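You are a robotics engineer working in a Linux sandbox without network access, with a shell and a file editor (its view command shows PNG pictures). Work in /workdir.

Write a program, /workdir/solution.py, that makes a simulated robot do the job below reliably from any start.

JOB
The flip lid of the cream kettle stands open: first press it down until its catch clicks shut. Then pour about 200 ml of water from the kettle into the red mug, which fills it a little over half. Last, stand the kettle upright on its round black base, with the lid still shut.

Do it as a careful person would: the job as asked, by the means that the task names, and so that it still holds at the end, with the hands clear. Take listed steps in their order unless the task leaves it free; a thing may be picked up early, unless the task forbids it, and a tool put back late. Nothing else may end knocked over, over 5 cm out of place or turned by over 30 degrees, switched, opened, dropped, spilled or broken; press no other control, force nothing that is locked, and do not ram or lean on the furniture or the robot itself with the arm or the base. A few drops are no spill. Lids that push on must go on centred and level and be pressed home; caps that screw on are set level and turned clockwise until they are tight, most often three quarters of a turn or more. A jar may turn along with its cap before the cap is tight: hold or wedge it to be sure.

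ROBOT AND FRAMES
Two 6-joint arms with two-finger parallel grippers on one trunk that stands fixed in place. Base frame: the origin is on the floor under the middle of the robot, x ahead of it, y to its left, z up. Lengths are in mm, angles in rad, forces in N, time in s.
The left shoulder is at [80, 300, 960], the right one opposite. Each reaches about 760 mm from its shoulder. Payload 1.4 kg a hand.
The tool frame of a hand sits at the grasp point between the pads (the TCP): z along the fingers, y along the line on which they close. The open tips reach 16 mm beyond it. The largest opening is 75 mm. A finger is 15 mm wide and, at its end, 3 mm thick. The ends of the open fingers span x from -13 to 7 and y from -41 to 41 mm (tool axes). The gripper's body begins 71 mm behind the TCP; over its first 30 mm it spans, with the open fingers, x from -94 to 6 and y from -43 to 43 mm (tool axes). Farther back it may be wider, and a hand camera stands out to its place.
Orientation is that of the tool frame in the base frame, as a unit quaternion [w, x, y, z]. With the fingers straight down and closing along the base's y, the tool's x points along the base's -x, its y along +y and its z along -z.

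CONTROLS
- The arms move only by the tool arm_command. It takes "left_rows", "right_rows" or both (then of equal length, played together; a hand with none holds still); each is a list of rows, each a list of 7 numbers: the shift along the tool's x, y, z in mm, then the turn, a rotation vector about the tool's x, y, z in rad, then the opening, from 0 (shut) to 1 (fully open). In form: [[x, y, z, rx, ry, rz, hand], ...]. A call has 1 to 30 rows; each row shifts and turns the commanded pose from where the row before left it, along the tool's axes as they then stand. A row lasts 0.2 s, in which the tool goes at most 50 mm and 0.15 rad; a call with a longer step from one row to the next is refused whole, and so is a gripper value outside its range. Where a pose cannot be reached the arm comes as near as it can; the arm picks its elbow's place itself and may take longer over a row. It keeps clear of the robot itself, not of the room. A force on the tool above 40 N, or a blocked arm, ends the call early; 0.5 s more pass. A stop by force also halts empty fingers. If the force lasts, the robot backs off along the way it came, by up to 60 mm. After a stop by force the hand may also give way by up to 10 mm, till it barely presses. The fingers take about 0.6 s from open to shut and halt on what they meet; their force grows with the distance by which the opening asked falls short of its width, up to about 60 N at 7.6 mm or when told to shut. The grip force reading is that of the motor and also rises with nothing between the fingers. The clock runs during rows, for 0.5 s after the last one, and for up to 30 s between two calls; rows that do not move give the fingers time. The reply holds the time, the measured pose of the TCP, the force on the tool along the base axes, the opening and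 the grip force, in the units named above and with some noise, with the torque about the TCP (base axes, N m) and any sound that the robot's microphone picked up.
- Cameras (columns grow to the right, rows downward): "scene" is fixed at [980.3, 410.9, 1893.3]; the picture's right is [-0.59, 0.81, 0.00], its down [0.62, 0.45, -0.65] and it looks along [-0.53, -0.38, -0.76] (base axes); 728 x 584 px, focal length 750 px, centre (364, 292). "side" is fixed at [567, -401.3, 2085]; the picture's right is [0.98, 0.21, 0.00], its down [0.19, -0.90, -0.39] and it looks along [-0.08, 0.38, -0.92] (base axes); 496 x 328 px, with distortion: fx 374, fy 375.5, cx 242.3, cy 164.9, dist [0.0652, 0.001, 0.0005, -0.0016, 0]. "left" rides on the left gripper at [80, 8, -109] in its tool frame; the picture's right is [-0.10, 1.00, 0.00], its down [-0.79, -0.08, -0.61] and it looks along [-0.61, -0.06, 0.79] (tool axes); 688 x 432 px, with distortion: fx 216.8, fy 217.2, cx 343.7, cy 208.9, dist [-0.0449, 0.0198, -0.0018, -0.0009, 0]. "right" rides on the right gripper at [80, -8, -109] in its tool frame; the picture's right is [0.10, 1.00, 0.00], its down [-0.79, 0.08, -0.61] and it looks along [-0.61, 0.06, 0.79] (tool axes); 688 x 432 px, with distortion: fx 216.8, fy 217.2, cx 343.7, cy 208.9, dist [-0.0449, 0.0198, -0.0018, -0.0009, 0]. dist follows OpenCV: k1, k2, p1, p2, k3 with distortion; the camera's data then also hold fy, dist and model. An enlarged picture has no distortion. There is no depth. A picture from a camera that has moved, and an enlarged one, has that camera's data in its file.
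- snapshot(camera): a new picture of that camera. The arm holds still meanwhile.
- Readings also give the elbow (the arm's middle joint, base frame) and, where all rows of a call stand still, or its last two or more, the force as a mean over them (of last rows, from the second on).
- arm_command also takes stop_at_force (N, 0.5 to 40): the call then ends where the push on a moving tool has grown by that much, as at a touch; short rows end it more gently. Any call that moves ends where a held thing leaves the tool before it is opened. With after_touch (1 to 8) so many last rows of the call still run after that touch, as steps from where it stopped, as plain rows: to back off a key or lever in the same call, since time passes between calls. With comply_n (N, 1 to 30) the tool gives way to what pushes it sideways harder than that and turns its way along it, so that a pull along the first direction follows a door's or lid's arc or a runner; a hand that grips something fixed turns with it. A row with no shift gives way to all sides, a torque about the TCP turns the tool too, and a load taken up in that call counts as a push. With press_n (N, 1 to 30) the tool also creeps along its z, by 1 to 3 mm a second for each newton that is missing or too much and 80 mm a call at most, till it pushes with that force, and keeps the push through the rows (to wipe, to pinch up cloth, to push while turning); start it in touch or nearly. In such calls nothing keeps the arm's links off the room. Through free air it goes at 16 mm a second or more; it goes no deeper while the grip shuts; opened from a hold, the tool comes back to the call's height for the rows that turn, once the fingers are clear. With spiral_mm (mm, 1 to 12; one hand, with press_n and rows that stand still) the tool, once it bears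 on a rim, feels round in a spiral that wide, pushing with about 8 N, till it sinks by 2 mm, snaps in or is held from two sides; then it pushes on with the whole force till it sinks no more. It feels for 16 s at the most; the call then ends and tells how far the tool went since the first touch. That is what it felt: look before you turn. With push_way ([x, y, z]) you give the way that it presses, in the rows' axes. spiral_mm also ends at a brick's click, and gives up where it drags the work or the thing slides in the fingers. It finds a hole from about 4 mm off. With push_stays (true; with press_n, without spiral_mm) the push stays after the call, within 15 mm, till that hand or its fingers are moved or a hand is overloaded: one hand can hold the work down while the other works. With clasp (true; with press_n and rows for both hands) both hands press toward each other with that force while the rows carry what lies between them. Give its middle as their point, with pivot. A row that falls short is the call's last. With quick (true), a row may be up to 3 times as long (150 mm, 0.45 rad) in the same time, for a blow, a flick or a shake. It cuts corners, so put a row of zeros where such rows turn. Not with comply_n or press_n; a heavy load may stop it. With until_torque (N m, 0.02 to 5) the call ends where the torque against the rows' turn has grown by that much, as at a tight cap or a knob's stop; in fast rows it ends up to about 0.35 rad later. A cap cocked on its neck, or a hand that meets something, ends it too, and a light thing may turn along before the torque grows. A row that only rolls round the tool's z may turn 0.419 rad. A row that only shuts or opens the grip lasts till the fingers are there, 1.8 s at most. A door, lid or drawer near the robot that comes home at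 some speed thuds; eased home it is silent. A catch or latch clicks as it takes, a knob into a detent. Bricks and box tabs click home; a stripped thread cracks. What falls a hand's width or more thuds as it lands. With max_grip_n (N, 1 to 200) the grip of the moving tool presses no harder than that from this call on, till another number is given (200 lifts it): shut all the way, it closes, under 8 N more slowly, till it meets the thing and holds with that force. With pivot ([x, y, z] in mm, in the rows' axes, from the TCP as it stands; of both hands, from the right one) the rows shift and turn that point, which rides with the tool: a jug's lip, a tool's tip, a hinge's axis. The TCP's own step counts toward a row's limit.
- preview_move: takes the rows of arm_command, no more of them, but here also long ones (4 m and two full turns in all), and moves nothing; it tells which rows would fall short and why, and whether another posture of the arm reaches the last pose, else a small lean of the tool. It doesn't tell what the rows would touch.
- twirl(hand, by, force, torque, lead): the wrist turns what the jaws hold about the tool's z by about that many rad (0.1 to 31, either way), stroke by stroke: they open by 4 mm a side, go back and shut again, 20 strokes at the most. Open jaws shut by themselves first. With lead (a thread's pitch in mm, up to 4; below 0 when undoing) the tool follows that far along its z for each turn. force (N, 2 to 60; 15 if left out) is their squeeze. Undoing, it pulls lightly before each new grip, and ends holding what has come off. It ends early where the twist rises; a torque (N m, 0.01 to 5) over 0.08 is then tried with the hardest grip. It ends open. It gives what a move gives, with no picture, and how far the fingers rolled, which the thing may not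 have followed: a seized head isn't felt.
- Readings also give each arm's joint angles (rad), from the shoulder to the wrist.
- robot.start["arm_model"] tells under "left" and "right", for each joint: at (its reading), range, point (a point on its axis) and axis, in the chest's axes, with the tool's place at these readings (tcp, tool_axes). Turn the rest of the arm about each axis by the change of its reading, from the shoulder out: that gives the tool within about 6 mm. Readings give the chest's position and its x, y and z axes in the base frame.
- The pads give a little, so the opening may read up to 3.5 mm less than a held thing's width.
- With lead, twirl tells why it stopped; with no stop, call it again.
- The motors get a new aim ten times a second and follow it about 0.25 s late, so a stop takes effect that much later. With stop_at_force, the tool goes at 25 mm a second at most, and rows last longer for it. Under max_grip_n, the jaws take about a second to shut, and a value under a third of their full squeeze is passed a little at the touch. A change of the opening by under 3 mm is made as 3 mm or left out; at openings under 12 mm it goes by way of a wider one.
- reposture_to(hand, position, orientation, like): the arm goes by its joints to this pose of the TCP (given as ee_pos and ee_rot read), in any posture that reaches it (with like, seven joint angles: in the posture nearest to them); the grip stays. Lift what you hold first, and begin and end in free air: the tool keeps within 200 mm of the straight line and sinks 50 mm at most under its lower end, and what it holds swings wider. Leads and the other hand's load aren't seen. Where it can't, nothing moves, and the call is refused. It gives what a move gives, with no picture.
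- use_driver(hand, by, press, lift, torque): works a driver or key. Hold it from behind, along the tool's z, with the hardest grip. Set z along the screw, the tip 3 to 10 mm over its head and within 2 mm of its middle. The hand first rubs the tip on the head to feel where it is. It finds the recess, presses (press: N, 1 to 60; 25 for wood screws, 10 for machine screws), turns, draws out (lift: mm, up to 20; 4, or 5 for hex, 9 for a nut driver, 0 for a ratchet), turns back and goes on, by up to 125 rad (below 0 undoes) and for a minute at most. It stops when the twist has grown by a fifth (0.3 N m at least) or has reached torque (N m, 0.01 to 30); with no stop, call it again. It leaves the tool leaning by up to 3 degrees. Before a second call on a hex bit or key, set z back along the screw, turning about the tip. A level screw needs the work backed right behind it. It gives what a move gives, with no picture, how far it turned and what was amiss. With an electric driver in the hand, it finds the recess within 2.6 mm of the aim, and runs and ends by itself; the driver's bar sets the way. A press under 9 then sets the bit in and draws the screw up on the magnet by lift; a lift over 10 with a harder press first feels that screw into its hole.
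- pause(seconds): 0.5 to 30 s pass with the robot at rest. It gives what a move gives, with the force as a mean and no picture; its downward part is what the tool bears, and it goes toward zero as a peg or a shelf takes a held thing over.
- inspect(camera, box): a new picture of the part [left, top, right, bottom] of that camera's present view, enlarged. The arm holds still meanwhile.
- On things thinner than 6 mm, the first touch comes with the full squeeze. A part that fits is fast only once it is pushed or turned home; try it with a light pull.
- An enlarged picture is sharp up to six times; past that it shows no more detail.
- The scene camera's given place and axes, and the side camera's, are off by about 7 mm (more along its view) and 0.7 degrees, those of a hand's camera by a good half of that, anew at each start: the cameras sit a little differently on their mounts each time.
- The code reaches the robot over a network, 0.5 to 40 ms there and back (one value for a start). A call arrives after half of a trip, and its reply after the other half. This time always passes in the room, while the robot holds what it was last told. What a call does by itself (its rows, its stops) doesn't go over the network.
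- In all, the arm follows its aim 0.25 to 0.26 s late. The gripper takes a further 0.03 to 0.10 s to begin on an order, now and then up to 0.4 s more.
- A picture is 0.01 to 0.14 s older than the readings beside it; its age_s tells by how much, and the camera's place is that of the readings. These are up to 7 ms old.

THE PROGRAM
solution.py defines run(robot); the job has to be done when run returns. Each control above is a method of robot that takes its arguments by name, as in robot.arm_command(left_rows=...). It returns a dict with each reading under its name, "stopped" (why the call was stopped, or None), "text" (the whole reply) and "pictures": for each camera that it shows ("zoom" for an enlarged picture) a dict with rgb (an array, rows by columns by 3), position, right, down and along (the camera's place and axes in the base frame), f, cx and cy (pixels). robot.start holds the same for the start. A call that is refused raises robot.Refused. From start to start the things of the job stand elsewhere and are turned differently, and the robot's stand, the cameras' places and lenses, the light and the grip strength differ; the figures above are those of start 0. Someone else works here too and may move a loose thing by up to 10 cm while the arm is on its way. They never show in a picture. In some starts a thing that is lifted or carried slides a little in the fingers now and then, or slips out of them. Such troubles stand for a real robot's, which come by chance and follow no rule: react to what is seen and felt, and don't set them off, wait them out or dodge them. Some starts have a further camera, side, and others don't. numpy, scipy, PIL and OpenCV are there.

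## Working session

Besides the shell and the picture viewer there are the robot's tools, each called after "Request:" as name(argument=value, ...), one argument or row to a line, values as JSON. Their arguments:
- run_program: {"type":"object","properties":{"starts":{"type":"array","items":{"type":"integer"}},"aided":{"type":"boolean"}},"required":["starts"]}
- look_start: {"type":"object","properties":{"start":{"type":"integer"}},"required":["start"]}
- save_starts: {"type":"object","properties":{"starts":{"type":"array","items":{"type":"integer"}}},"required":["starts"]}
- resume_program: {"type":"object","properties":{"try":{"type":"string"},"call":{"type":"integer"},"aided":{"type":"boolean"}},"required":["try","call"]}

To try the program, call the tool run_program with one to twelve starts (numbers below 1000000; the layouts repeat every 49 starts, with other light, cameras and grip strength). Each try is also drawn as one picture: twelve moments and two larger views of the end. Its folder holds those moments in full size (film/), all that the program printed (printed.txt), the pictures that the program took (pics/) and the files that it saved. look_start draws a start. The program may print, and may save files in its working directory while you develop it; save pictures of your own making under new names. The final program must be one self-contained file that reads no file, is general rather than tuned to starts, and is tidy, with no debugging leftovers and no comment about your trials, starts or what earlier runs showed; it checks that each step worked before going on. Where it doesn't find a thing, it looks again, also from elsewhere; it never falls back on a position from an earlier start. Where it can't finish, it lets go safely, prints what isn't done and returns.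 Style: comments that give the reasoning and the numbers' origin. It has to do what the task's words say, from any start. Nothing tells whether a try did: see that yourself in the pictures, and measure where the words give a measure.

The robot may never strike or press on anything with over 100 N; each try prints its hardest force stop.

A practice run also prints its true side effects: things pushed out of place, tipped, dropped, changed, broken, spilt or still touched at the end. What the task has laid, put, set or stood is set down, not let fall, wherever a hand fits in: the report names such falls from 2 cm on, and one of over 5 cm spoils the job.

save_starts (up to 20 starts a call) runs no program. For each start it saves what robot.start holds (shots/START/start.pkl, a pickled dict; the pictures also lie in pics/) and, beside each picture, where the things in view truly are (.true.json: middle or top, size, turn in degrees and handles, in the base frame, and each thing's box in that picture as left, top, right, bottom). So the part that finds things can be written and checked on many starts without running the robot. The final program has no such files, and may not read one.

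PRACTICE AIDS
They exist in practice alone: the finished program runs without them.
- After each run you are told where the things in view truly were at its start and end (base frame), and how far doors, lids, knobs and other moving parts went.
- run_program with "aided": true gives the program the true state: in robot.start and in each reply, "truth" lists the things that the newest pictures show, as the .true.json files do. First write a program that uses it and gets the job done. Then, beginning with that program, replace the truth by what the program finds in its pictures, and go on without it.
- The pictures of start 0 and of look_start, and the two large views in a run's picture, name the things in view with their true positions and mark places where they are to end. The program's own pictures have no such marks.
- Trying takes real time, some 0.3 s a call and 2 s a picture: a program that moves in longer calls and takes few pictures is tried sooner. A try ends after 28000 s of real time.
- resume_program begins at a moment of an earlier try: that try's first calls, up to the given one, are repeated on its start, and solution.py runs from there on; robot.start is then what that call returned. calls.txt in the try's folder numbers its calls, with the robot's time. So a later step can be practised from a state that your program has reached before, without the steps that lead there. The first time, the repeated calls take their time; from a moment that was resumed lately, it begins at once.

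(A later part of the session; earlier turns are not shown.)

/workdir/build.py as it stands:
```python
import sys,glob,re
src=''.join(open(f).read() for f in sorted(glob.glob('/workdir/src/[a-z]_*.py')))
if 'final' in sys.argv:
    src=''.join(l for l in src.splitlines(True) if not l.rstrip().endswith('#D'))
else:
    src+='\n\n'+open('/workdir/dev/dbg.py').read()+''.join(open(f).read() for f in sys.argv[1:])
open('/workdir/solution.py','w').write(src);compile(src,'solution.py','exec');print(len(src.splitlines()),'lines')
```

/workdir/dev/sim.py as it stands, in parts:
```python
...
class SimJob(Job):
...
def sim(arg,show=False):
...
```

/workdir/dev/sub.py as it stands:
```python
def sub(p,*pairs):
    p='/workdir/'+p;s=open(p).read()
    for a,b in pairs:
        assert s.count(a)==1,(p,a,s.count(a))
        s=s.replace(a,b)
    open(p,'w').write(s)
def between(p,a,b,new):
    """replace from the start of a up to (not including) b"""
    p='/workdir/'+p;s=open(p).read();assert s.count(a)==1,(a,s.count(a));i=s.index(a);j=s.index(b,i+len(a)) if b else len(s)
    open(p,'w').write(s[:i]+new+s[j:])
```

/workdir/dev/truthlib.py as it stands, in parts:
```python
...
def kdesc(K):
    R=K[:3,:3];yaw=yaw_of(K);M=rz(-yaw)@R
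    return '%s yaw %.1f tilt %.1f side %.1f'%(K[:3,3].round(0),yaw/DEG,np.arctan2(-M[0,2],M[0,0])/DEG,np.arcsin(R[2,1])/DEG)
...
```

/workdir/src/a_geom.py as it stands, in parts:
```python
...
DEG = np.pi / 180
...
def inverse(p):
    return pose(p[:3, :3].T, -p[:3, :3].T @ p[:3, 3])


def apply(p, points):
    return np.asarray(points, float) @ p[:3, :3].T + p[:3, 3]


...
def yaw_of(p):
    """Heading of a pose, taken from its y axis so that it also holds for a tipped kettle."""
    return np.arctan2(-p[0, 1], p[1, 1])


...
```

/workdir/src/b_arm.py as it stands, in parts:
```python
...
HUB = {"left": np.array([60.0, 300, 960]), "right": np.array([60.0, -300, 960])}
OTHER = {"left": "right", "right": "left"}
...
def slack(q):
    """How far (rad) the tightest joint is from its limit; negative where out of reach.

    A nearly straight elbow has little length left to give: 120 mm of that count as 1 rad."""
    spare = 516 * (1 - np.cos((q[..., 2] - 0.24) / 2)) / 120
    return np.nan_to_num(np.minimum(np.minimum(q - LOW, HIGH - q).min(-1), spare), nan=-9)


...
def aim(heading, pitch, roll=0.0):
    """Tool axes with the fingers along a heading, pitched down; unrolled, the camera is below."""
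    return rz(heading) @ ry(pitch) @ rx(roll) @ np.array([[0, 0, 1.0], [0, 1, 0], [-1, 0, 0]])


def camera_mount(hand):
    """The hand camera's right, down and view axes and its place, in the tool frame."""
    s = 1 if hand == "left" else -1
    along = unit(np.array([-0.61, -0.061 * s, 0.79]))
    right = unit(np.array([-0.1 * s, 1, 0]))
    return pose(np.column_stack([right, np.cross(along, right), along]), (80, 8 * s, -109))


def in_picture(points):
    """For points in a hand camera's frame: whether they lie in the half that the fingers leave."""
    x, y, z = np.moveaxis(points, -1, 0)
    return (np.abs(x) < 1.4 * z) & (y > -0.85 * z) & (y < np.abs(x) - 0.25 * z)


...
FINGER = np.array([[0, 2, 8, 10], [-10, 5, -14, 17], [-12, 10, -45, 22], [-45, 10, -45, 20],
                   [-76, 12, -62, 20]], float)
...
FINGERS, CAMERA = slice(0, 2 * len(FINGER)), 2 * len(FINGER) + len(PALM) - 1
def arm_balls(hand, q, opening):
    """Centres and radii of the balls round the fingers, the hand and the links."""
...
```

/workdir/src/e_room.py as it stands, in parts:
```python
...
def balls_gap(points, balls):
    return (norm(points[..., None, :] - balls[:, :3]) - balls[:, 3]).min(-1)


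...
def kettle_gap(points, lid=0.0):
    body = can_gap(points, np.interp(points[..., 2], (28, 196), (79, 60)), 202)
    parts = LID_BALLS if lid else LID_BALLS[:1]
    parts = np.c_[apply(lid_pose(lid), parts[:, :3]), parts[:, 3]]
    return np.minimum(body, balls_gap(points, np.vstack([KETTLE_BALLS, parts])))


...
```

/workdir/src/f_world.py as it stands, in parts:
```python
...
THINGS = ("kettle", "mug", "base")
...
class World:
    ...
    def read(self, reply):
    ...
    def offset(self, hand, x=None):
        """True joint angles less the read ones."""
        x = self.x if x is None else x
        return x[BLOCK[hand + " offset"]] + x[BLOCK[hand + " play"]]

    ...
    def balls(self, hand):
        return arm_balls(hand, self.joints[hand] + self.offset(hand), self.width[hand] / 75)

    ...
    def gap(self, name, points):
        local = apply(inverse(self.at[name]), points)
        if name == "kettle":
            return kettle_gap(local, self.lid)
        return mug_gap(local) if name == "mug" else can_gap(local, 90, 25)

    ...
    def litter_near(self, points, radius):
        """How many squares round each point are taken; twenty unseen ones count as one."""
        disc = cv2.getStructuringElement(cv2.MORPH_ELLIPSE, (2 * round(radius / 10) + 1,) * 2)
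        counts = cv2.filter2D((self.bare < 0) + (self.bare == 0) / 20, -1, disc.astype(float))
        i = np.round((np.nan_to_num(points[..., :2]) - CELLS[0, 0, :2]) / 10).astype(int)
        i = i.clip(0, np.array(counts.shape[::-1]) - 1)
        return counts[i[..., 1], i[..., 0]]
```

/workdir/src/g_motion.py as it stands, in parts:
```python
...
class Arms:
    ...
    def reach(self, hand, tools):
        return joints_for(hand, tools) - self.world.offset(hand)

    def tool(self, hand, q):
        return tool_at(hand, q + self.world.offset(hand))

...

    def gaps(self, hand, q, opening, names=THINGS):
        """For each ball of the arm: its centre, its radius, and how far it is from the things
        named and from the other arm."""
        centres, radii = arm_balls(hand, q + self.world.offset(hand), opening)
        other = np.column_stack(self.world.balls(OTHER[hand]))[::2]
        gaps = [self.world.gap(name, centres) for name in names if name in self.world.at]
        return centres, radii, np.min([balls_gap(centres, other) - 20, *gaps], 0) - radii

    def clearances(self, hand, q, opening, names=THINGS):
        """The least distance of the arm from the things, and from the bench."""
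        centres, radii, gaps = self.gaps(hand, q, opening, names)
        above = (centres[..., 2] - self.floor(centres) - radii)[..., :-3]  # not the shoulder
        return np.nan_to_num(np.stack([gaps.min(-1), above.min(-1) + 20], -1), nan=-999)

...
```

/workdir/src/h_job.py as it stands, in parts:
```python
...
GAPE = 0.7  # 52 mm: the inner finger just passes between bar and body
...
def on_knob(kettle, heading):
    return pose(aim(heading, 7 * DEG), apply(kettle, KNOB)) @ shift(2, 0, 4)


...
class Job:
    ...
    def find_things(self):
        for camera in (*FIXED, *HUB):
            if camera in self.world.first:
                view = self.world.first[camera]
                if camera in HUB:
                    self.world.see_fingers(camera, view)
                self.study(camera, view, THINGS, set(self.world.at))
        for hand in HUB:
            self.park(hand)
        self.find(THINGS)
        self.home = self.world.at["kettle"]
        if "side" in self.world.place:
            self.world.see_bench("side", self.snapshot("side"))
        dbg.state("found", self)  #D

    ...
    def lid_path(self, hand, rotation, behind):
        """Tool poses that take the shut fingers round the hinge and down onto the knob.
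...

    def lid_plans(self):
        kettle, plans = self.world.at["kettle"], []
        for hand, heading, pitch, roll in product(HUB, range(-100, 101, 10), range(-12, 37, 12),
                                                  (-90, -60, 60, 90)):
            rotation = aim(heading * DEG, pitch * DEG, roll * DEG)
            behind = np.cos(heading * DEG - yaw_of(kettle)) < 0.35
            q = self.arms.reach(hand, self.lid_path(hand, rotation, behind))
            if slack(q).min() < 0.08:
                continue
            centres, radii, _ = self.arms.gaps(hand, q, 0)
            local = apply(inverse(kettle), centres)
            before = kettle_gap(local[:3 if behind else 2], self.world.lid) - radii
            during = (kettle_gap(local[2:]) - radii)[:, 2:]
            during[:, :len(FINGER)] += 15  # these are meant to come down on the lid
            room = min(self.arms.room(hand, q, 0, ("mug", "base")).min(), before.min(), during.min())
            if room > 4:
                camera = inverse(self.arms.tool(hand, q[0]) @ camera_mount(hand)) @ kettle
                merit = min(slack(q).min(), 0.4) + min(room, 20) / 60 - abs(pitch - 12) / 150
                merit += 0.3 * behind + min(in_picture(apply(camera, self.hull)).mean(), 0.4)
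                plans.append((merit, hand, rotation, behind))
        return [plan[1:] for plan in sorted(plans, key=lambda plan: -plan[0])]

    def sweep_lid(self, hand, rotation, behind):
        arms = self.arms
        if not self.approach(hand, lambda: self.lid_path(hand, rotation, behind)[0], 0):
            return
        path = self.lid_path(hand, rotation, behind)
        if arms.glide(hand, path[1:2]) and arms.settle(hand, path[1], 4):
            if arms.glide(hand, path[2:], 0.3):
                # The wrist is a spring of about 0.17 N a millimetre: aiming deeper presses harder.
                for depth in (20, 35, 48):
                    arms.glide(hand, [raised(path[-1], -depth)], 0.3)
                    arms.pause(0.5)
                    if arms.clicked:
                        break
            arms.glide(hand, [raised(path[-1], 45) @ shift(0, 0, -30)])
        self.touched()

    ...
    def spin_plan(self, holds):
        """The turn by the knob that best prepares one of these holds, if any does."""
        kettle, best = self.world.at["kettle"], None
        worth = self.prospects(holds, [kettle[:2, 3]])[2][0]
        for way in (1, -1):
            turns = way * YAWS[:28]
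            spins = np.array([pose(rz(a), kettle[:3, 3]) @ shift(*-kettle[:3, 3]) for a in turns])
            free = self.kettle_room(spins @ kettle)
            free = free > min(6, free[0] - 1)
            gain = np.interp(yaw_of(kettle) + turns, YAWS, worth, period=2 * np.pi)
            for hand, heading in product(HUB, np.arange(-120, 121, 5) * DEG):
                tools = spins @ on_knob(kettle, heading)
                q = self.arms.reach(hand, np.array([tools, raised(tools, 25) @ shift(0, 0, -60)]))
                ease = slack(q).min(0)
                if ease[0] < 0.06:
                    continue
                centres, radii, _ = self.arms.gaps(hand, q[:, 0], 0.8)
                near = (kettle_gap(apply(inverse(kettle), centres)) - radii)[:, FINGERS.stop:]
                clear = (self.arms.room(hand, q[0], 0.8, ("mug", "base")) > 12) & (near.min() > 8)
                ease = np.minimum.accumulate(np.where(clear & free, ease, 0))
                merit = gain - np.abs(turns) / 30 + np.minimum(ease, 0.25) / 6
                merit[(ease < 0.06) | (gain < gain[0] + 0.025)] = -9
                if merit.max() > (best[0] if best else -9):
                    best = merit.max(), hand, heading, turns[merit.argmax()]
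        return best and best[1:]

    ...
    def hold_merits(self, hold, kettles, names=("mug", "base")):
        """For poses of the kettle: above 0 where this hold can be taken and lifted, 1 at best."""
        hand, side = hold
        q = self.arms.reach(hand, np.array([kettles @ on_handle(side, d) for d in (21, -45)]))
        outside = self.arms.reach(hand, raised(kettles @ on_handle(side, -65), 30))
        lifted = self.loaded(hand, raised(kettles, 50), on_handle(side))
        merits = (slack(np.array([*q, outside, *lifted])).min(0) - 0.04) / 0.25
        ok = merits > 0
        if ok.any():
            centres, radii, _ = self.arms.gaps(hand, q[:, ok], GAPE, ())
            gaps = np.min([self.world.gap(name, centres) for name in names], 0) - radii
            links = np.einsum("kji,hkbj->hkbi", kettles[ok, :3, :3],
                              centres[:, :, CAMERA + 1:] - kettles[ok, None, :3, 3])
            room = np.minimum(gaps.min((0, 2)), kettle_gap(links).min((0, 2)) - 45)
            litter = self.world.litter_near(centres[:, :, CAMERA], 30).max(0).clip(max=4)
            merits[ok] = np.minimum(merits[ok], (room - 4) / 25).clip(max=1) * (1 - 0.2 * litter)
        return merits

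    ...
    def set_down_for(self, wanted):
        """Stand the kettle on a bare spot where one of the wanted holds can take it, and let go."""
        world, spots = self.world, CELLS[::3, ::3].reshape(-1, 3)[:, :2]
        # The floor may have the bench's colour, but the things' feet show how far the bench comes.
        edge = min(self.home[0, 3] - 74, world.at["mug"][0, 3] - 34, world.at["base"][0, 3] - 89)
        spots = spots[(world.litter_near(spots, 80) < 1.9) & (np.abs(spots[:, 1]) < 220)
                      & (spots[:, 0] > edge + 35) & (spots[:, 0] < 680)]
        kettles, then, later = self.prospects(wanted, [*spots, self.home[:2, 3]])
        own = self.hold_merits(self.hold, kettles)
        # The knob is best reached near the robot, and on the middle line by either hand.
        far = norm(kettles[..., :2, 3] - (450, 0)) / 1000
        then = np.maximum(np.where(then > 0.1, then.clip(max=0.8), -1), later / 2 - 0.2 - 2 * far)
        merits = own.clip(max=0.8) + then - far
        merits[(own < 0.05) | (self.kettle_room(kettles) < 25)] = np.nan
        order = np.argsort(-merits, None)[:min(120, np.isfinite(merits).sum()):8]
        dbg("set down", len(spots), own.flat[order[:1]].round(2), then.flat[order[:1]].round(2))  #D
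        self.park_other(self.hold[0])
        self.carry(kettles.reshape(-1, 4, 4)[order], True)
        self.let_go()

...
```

```bash
cd /workdir && cat > t.py <<'EOF'
import sys;sys.argv=['x'];__name__='m'
exec(open('dev/sim.py').read())
for s,v in((10,2),(30,2)):
    j=SimJob(s,v,0);j.find_things();K=j.world.at['kettle'];print(kdesc(K));out=[]
    for hand, heading, pitch, roll in product(HUB, range(-100, 101, 10), range(-24, 37, 12),(-90, -60, 60, 90)):
        rotation = aim(heading * DEG, pitch * DEG, roll * DEG)
        behind = np.cos(heading * DEG - yaw_of(K)) < 0.35
        q = j.arms.reach(hand, j.lid_path(hand, rotation, behind));sl=slack(q)
        out.append((np.sort(sl)[:3].sum(),hand,heading,pitch,roll,behind,sl))
    for o in sorted(out,key=lambda o:-o[0])[:4]: print(o)
EOF
python t.py
```

```text
[695.  70. 930.] yaw -75.9 tilt -0.0 side 0.0
(np.float64(0.4904645033782917), 'left', -40, -24, 90, np.False_, array([0.31, 0.05, 0.18, 0.26, 0.35, 0.43, 0.51, 0.58, 0.52]))
(np.float64(0.4852772513134668), 'left', -10, -24, -90, np.False_, array([0.31, 0.04, 0.18, 0.26, 0.34, 0.43, 0.51, 0.54, 0.53]))
(np.float64(0.4699079323693446), 'left', -10, -24, -60, np.False_, array([0.28, 0.03, 0.18, 0.26, 0.35, 0.43, 0.52, 0.59, 0.6 ]))
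(np.float64(0.46266218906192896), 'left', -40, -24, 60, np.False_, array([0.27, 0.03, 0.18, 0.26, 0.34, 0.42, 0.51, 0.58, 0.57]))
[ 687. -176.  930.] yaw 42.8 tilt -0.0 side 0.0
(np.float64(0.9840746755482472), 'right', 0, -24, 90, np.False_, array([0.47, 0.2 , 0.34, 0.45, 0.57, 0.56, 0.56, 0.5 , 0.44]))
(np.float64(0.9604755167271424), 'right', 30, -24, -90, np.False_, array([0.46, 0.2 , 0.34, 0.46, 0.57, 0.61, 0.54, 0.48, 0.42]))
(np.float64(0.9512801687157435), 'right', 0, -24, 60, np.False_, array([0.43, 0.18, 0.34, 0.45, 0.57, 0.67, 0.61, 0.55, 0.49]))
(np.float64(0.9403532532726165), 'right', 30, -24, -60, np.False_, array([0.42, 0.18, 0.33, 0.45, 0.56, 0.66, 0.59, 0.53, 0.47]))
```

```bash
cd /workdir && cat > t.py <<'EOF'
exec(open('dev/sub.py').read())
sub('src/h_job.py',
('range(-12, 37, 12),','range(-24, 37, 12),'),
('            if slack(q).min() < 0.08:\n','            if slack(q).min() < 0.03:\n'),
('''                merit += 0.3 * behind + min(in_picture(apply(camera, self.hull)).mean(), 0.4)
''','''                merit += min(in_picture(apply(camera, self.hull)).mean(), 0.4)
                merit += 0.3 * behind - (pitch < 0 or slack(q).min() < 0.08)  # only for a far kettle
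'''))
EOF
python t.py; export OMP_NUM_THREADS=1; time python dev/sim.py '[3,4,5,6,7]'
```

```text
(0, 3, 1) left 3 {'grasp': 0, 'spin': 0, 'carry': 0, 'look': 5} ["can't get hold of the kettle's handle"] hit 99
(23, 4, 1) left 3 {'grasp': 0, 'spin': 0, 'carry': 0, 'look': 5} ["can't get hold of the kettle's handle"] hit 99
(10, 5, 1) left 3 {'grasp': 0, 'spin': 0, 'carry': 0, 'look': 5} ["can't get hold of the kettle's handle"] hit 94
(14, 5, 1) left 3 {'grasp': 0, 'spin': 0, 'carry': 0, 'look': 5} ["can't get hold of the kettle's handle"] hit 95
(3, 6, 1) left 3 {'grasp': 0, 'spin': 0, 'carry': 0, 'look': 5} ["can't get hold of the kettle's handle"] hit 99
(15, 6, 1) left 0 {'grasp': 3, 'spin': 6, 'carry': 4, 'look': 80} [] hit 28
(25, 6, 1) left 0 {'grasp': 2, 'spin': 6, 'carry': 3, 'look': 69} [] hit 46
(10, 7, 1) left 2 {'grasp': 0, 'spin': 0, 'carry': 0, 'look': 13} ["can't get hold of the kettle's handle"] hit 99
(14, 7, 1) left 3 {'grasp': 0, 'spin': 0, 'carry': 0, 'look': 5} ["can't get hold of the kettle's handle"] hit 87
195 failed 7 {'grasp': np.float64(1.65), 'spin': np.float64(1.54), 'carry': np.float64(2.62), 'look': np.float64(36.69)} t 3
real	5m25.085s
user	9m59.309s
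sys	0m36.284s
```

```bash
cd /workdir && cat > t.py <<'EOF'
import sys;sys.argv=['x'];__name__='m'
exec(open('dev/sim.py').read())
for s,v in((0,3),(23,4),(10,5),(14,5),(3,6),(10,7),(14,7)):
    j=SimJob(s,v,0);j.find_things();K=j.world.at['kettle'];print(kdesc(K));out=[]
    for hand, heading, pitch, roll in product(HUB, range(-100, 101, 10), range(-24, 37, 12),(-90, -60, 60, 90)):
        rotation = aim(heading * DEG, pitch * DEG, roll * DEG)
        behind = np.cos(heading * DEG - yaw_of(K)) < 0.35
        q = j.arms.reach(hand, j.lid_path(hand, rotation, behind));sl=slack(q)
        out.append((round(np.sort(sl)[:3].sum(),2),hand,heading,pitch,roll,bool(behind),sl))
    for o in sorted(out,key=lambda o:-o[0])[:1]: print('  ',o)
    out=[]
    for hand, heading in product(HUB, np.arange(-120, 121, 5) * DEG):
        t=on_knob(K,heading);out.append((slack(j.arms.reach(hand,t)).round(2),hand,round(heading/DEG)))
    print('   knob',sorted(out)[-1],sum(o[0]>.06 for o in out))
EOF
python t.py
```

```text
[636.  29. 930.] yaw -28.4 tilt -0.0 side 0.0
   (np.float64(0.88), 'left', -40, -24, 90, False, array([0.43, 0.16, 0.3 , 0.43, 0.56, 0.59, 0.55, 0.48, 0.42]))
   knob (np.float64(0.5), 'left', -20) 29
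[648. -21. 930.] yaw 5.4 tilt -0.0 side 0.0
   (np.float64(0.62), 'right', 10, -24, 90, False, array([0.34, 0.08, 0.21, 0.33, 0.46, 0.59, 0.59, 0.52, 0.45]))
   knob (np.float64(0.4), 'right', 30) 26
[691.  17. 930.] yaw 75.7 tilt -0.0 side 0.0
   (np.float64(1.06), 'left', 0, -24, -90, True, array([0.57, 0.32, 0.44, 0.41, 0.39, 0.37, 0.37, 0.38, 0.4 ]))
   knob (np.float64(0.0), 'left', -25) 0
[668.  41. 930.] yaw 54.7 tilt -0.0 side 0.0
   (np.float64(1.24), 'left', 0, -24, -90, False, array([0.54, 0.3 , 0.45, 0.49, 0.53, 0.58, 0.59, 0.54, 0.49]))
   knob (np.float64(0.26), 'left', -25) 14
[658. -58. 930.] yaw 0.1 tilt -0.0 side 0.0
   (np.float64(0.77), 'right', 40, -24, -90, False, array([0.38, 0.13, 0.26, 0.38, 0.51, 0.63, 0.56, 0.5 , 0.43]))
   knob (np.float64(0.44), 'right', 25) 18
[694.  17. 930.] yaw 84.5 tilt -0.0 side 0.0
   (np.float64(1.14), 'left', -10, -24, -60, True, array([0.69, 0.4 , 0.52, 0.47, 0.42, 0.39, 0.38, 0.38, 0.39]))
   knob (np.float64(-9.0), 'right', 120) 0
[644.   3. 930.] yaw -32.2 tilt -0.0 side 0.0
   (np.float64(0.95), 'right', 10, -24, 90, False, array([0.46, 0.2 , 0.34, 0.41, 0.49, 0.57, 0.6 , 0.54, 0.48]))
   knob (np.float64(0.37), 'left', -25) 28
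```

```bash
cd /workdir && cat > t.py <<'EOF'
import sys;sys.argv=['x'];__name__='m'
exec(open('dev/sim.py').read())
for s,v in((0,3),(23,4),(10,5),(14,5),(3,6),(14,7)):
    j=SimJob(s,v,0);j.find_things();K=kettle=j.world.at['kettle'];print(kdesc(K));out=[]
    for hand, heading, pitch, roll in product(HUB, range(-60, 61, 10), range(-24, 13, 6),(-120,-105,-90, -60, 60, 90,105,120)):
        rotation = aim(heading * DEG, pitch * DEG, roll * DEG)
        behind = np.cos(heading * DEG - yaw_of(K)) < 0.35
        q = j.arms.reach(hand, j.lid_path(hand, rotation, behind));sl=slack(q)
        if sl.min()<0.03: continue
        centres, radii, _ = j.arms.gaps(hand, q, 0)
        local = apply(inverse(kettle), centres)
        before = kettle_gap(local[:3 if behind else 2], j.world.lid) - radii
        during = (kettle_gap(local[2:]) - radii)[:, 2:]
        during[:, :len(FINGER)] += 15
        out.append((round(min(before.min(),during.min())),hand,heading,pitch,roll,bool(behind),round(sl.min(),2),round(before.min()),int(before.min(0).argmin()),round(during.min()),int(during.min(0).argmin()+2)))
    for o in sorted(out,key=lambda o:-o[0])[:3]: print('  ',o)
EOF
python t.py
```

```text
[636.  29. 930.] yaw -28.4 tilt -0.0 side 0.0
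   (0, 'right', 30, -18, -60, False, np.float64(0.06), 0, 2, 4, 10)
   (-1, 'right', 40, -18, -60, False, np.float64(0.08), -1, 2, 3, 10)
   (-3, 'left', -30, -24, -60, False, np.float64(0.07), -1, 2, -3, 10)
[648. -21. 930.] yaw 5.4 tilt -0.0 side 0.0
   (-7, 'right', 0, -24, 60, False, np.float64(0.03), 1, 7, -7, 11)
   (-7, 'right', 10, -24, 60, False, np.float64(0.06), -2, 7, -7, 7)
   (-8, 'right', 50, -18, -90, False, np.float64(0.04), -5, 2, -8, 10)
[691.  17. 930.] yaw 75.7 tilt -0.0 side 0.0
   (3, 'left', 0, -6, -60, True, np.float64(0.09), 6, 18, 3, 10)
   (2, 'left', -40, -6, 60, True, np.float64(0.05), 2, 6, 2, 11)
   (1, 'left', 0, 0, -90, True, np.float64(0.08), 12, 2, 1, 10)
[668.  41. 930.] yaw 54.7 tilt -0.0 side 0.0
   (7, 'left', 0, -6, -60, False, np.float64(0.04), 7, 2, 8, 10)
   (6, 'left', -10, -6, -60, False, np.float64(0.04), 8, 2, 6, 10)
   (3, 'left', 0, -12, -60, False, np.float64(0.14), 3, 2, 3, 10)
[658. -58. 930.] yaw 0.1 tilt -0.0 side 0.0
   (0, 'right', 40, -18, -60, False, np.float64(0.06), 4, 2, 0, 10)
   (0, 'right', 40, -12, -90, False, np.float64(0.06), 0, 2, 0, 10)
   (-3, 'right', 0, -18, 60, False, np.float64(0.06), 3, 7, -3, 7)
[644.   3. 930.] yaw -32.2 tilt -0.0 side 0.0
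   (4, 'right', 30, -12, -60, False, np.float64(0.04), 4, 2, 10, 10)
   (2, 'right', 20, -18, -60, False, np.float64(0.07), 2, 2, 4, 10)
   (1, 'right', 0, -12, 60, False, np.float64(0.03), 3, 7, 1, 7)
```

```bash
cd /workdir && cat > t.py <<'EOF'
exec(open('dev/sub.py').read())
between('src/h_job.py','    def lid_plans(self):','    def sweep_lid(','''    def lid_plans(self):
        """Hands and their attitudes for the lid, best first. Tight ones are for a far kettle."""
        kettle, plans = self.world.at["kettle"], []
        for hand, heading, pitch, roll in product(HUB, range(-100, 101, 10), range(-24, 37, 12),
                                                  (-90, -60, 60, 90)):
            rotation = aim(heading * DEG, pitch * DEG, roll * DEG)
            behind = np.cos(heading * DEG - yaw_of(kettle)) < 0.35
            q = self.arms.reach(hand, self.lid_path(hand, rotation, behind))
            ease = slack(q).min()
            if ease < 0.03 or self.arms.room(hand, q, 0, ("mug", "base")).min() < 8:
                continue
            centres, radii = self.arms.balls(hand, q, 0)
            local = apply(inverse(kettle), centres)
            before = kettle_gap(local[:3 if behind else 2], self.world.lid) - radii
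            during = (kettle_gap(local[2:]) - radii)[:, 2:]
            during[:, :len(FINGER)] += 15  # these are meant to come down on the lid
            room = min(before.min(), during.min())
            if room > -9:  # the balls are that much larger than the hand
                camera = inverse(self.arms.tool(hand, q[0]) @ camera_mount(hand)) @ kettle
                merit = min(ease, 0.4) + min(room, 20) / 60 - abs(pitch - 12) / 150 + 0.3 * behind
                merit += min(in_picture(apply(camera, self.hull)).mean(), 0.4)
                tight = pitch < 0 or ease < 0.08 or room < 4
                plans.append((merit if not tight else room - 99, hand, rotation, behind))
        return [plan[1:] for plan in sorted(plans, key=lambda plan: -plan[0])]

''')
sub('src/h_job.py',('centres, radii, _ = self.arms.gaps(hand, q[:, 0], 0.8)','centres, radii = self.arms.balls(hand, q[:, 0], 0.8)'),
('centres, radii, _ = self.arms.gaps(hand, q[:, ok], GAPE, ())','centres, radii = self.arms.balls(hand, q[:, ok], GAPE)'))
between('src/g_motion.py','    def gaps(self, hand, q, opening, names=THINGS):','        above = (centres','''    def balls(self, hand, q, opening):
        return arm_balls(hand, q + self.world.offset(hand), opening)

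    def gaps(self, hand, q, opening, names=THINGS):  #D
        centres, radii = self.balls(hand, q, opening)  #D
        return centres, radii, np.min([self.world.gap(name, centres) for name in names], 0) - radii  #D
    #D
    def clearances(self, hand, q, opening, names=THINGS):
        """The least distance of the arm from the things and the other arm, and from the bench."""
        centres, radii = self.balls(hand, q, opening)
        other = np.column_stack(self.world.balls(OTHER[hand]))[::2]
        gaps = [self.world.gap(name, centres) for name in names if name in self.world.at]
        gaps = np.min([balls_gap(centres, other) - 20, *gaps], 0) - radii
''')
EOF
python t.py; export OMP_NUM_THREADS=1; python dev/sim.py list '[(0,3,1),(23,4,1),(10,5,1),(14,5,1),(3,6,1),(14,7,1),(10,2,0),(30,2,0),(15,6,1),(25,6,1)]'; python dev/sim.py one 15 6 1 | grep -E '^(take|lid|set|carried|spun|SETB|go|\{)' | cut -c1-120
```

```text
(10, 5, 1) left 2 {'grasp': 0, 'spin': 0, 'carry': 0, 'look': 13} ["can't get hold of the kettle's handle"] hit 94
(14, 5, 1) left 0 {'grasp': 2, 'spin': 5, 'carry': 3, 'look': 62} [] hit 39
(10, 2, 0) left 3 {'grasp': 0, 'spin': 0, 'carry': 0, 'look': 4} ["can't get hold of the kettle's handle"] hit 98
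(15, 6, 1) left 0 {'grasp': 3, 'spin': 6, 'carry': 4, 'look': 80} [] hit 28
(25, 6, 1) left 0 {'grasp': 2, 'spin': 6, 'carry': 3, 'look': 69} [] hit 46
10 failed 2 {'grasp': np.float64(1.6), 'spin': np.float64(2.5), 'carry': np.float64(2.4), 'look': np.float64(42.6)} t 3
lid plan 129 left True [ 0.85 -0.49 -0.21] [-0.5  -0.87 -0.  ]
take ('right', 1) now -36.16 None
take ('left', 1) now 0.20 ('left', -5, -55)
spun [598.  -8. 930.] yaw 144.2 tilt 
take ('right', -1) now 0.20 ('left', 5, -75)
spun [598.  -8. 930.] yaw 71.5 tilt -
take ('left', -1) now 1.00 False
set down 28 [1.] [-0.61]
carried [565.  20. 930.] yaw 61.5 tilt -
take ('right', 1) now -36.16 ('left', -80, 95)
spun [565.  20. 930.] yaw 154.2 tilt 
take ('right', 1) now -36.16 ('left', -70, 85)
spun [565.  20. 930.] yaw -124.5 tilt
take ('right', 1) now 0.09 None
carried [ 449. -332. 1084.] yaw -132.0 t
set down 30 [0.21] [0.4]
carried [663.  81. 930.] yaw -109.2 tilt
take ('left', 1) now 0.40 ('left', -15, -25)
spun [663.  81. 930.] yaw -133.1 tilt
take ('left', 1) now 0.20 ('left', -5, -25)
spun [663.  81. 930.] yaw -153.2 tilt
take ('left', 1) now 0.40 None
carried [641. 279. 946.] yaw -75.9 tilt 
{'kettle': ([598.0, -8.0], -164), 'mug': ([594.0, -171.0], 154), 'base': ([643.0, 278.0], 10)} 28.019288381730675 29
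```

```bash
cd /workdir && cat > t.py <<'EOF'
exec(open('dev/sub.py').read())
sub('src/h_job.py',
('''        # The floor may have the bench's colour, but the things' feet show how far the bench comes.
        edge = min(self.home[0, 3] - 74, world.at["mug"][0, 3] - 34, world.at["base"][0, 3] - 89)
''',''),
('(spots[:, 0] > edge + 35)','(spots[:, 0] > self.edge + 35)'),
('''        self.home = self.world.at["kettle"]
''','''        self.home = self.world.at["kettle"]
        # The floor may have the bench's colour, but the things' feet show how near the bench comes.
        self.edge = min(self.world.at[name][0, 3] - foot for name, foot in zip(THINGS, (74, 34, 89)))
'''),
('''            litter = self.world.litter_near(centres[:, :, CAMERA], 30).max(0).clip(max=4)
''','''            camera = np.maximum(centres[:, :, CAMERA, :2], (self.edge + 40, -np.inf))
            litter = self.world.litter_near(camera, 30).max(0).clip(max=4)
'''))
EOF
python t.py; export OMP_NUM_THREADS=1; python dev/sim.py '[0]'; python build.py
```

```text
39 failed 0 {'grasp': np.float64(1.59), 'spin': np.float64(1.18), 'carry': np.float64(2.59), 'look': np.float64(33.87)} t 3
1765 lines
```

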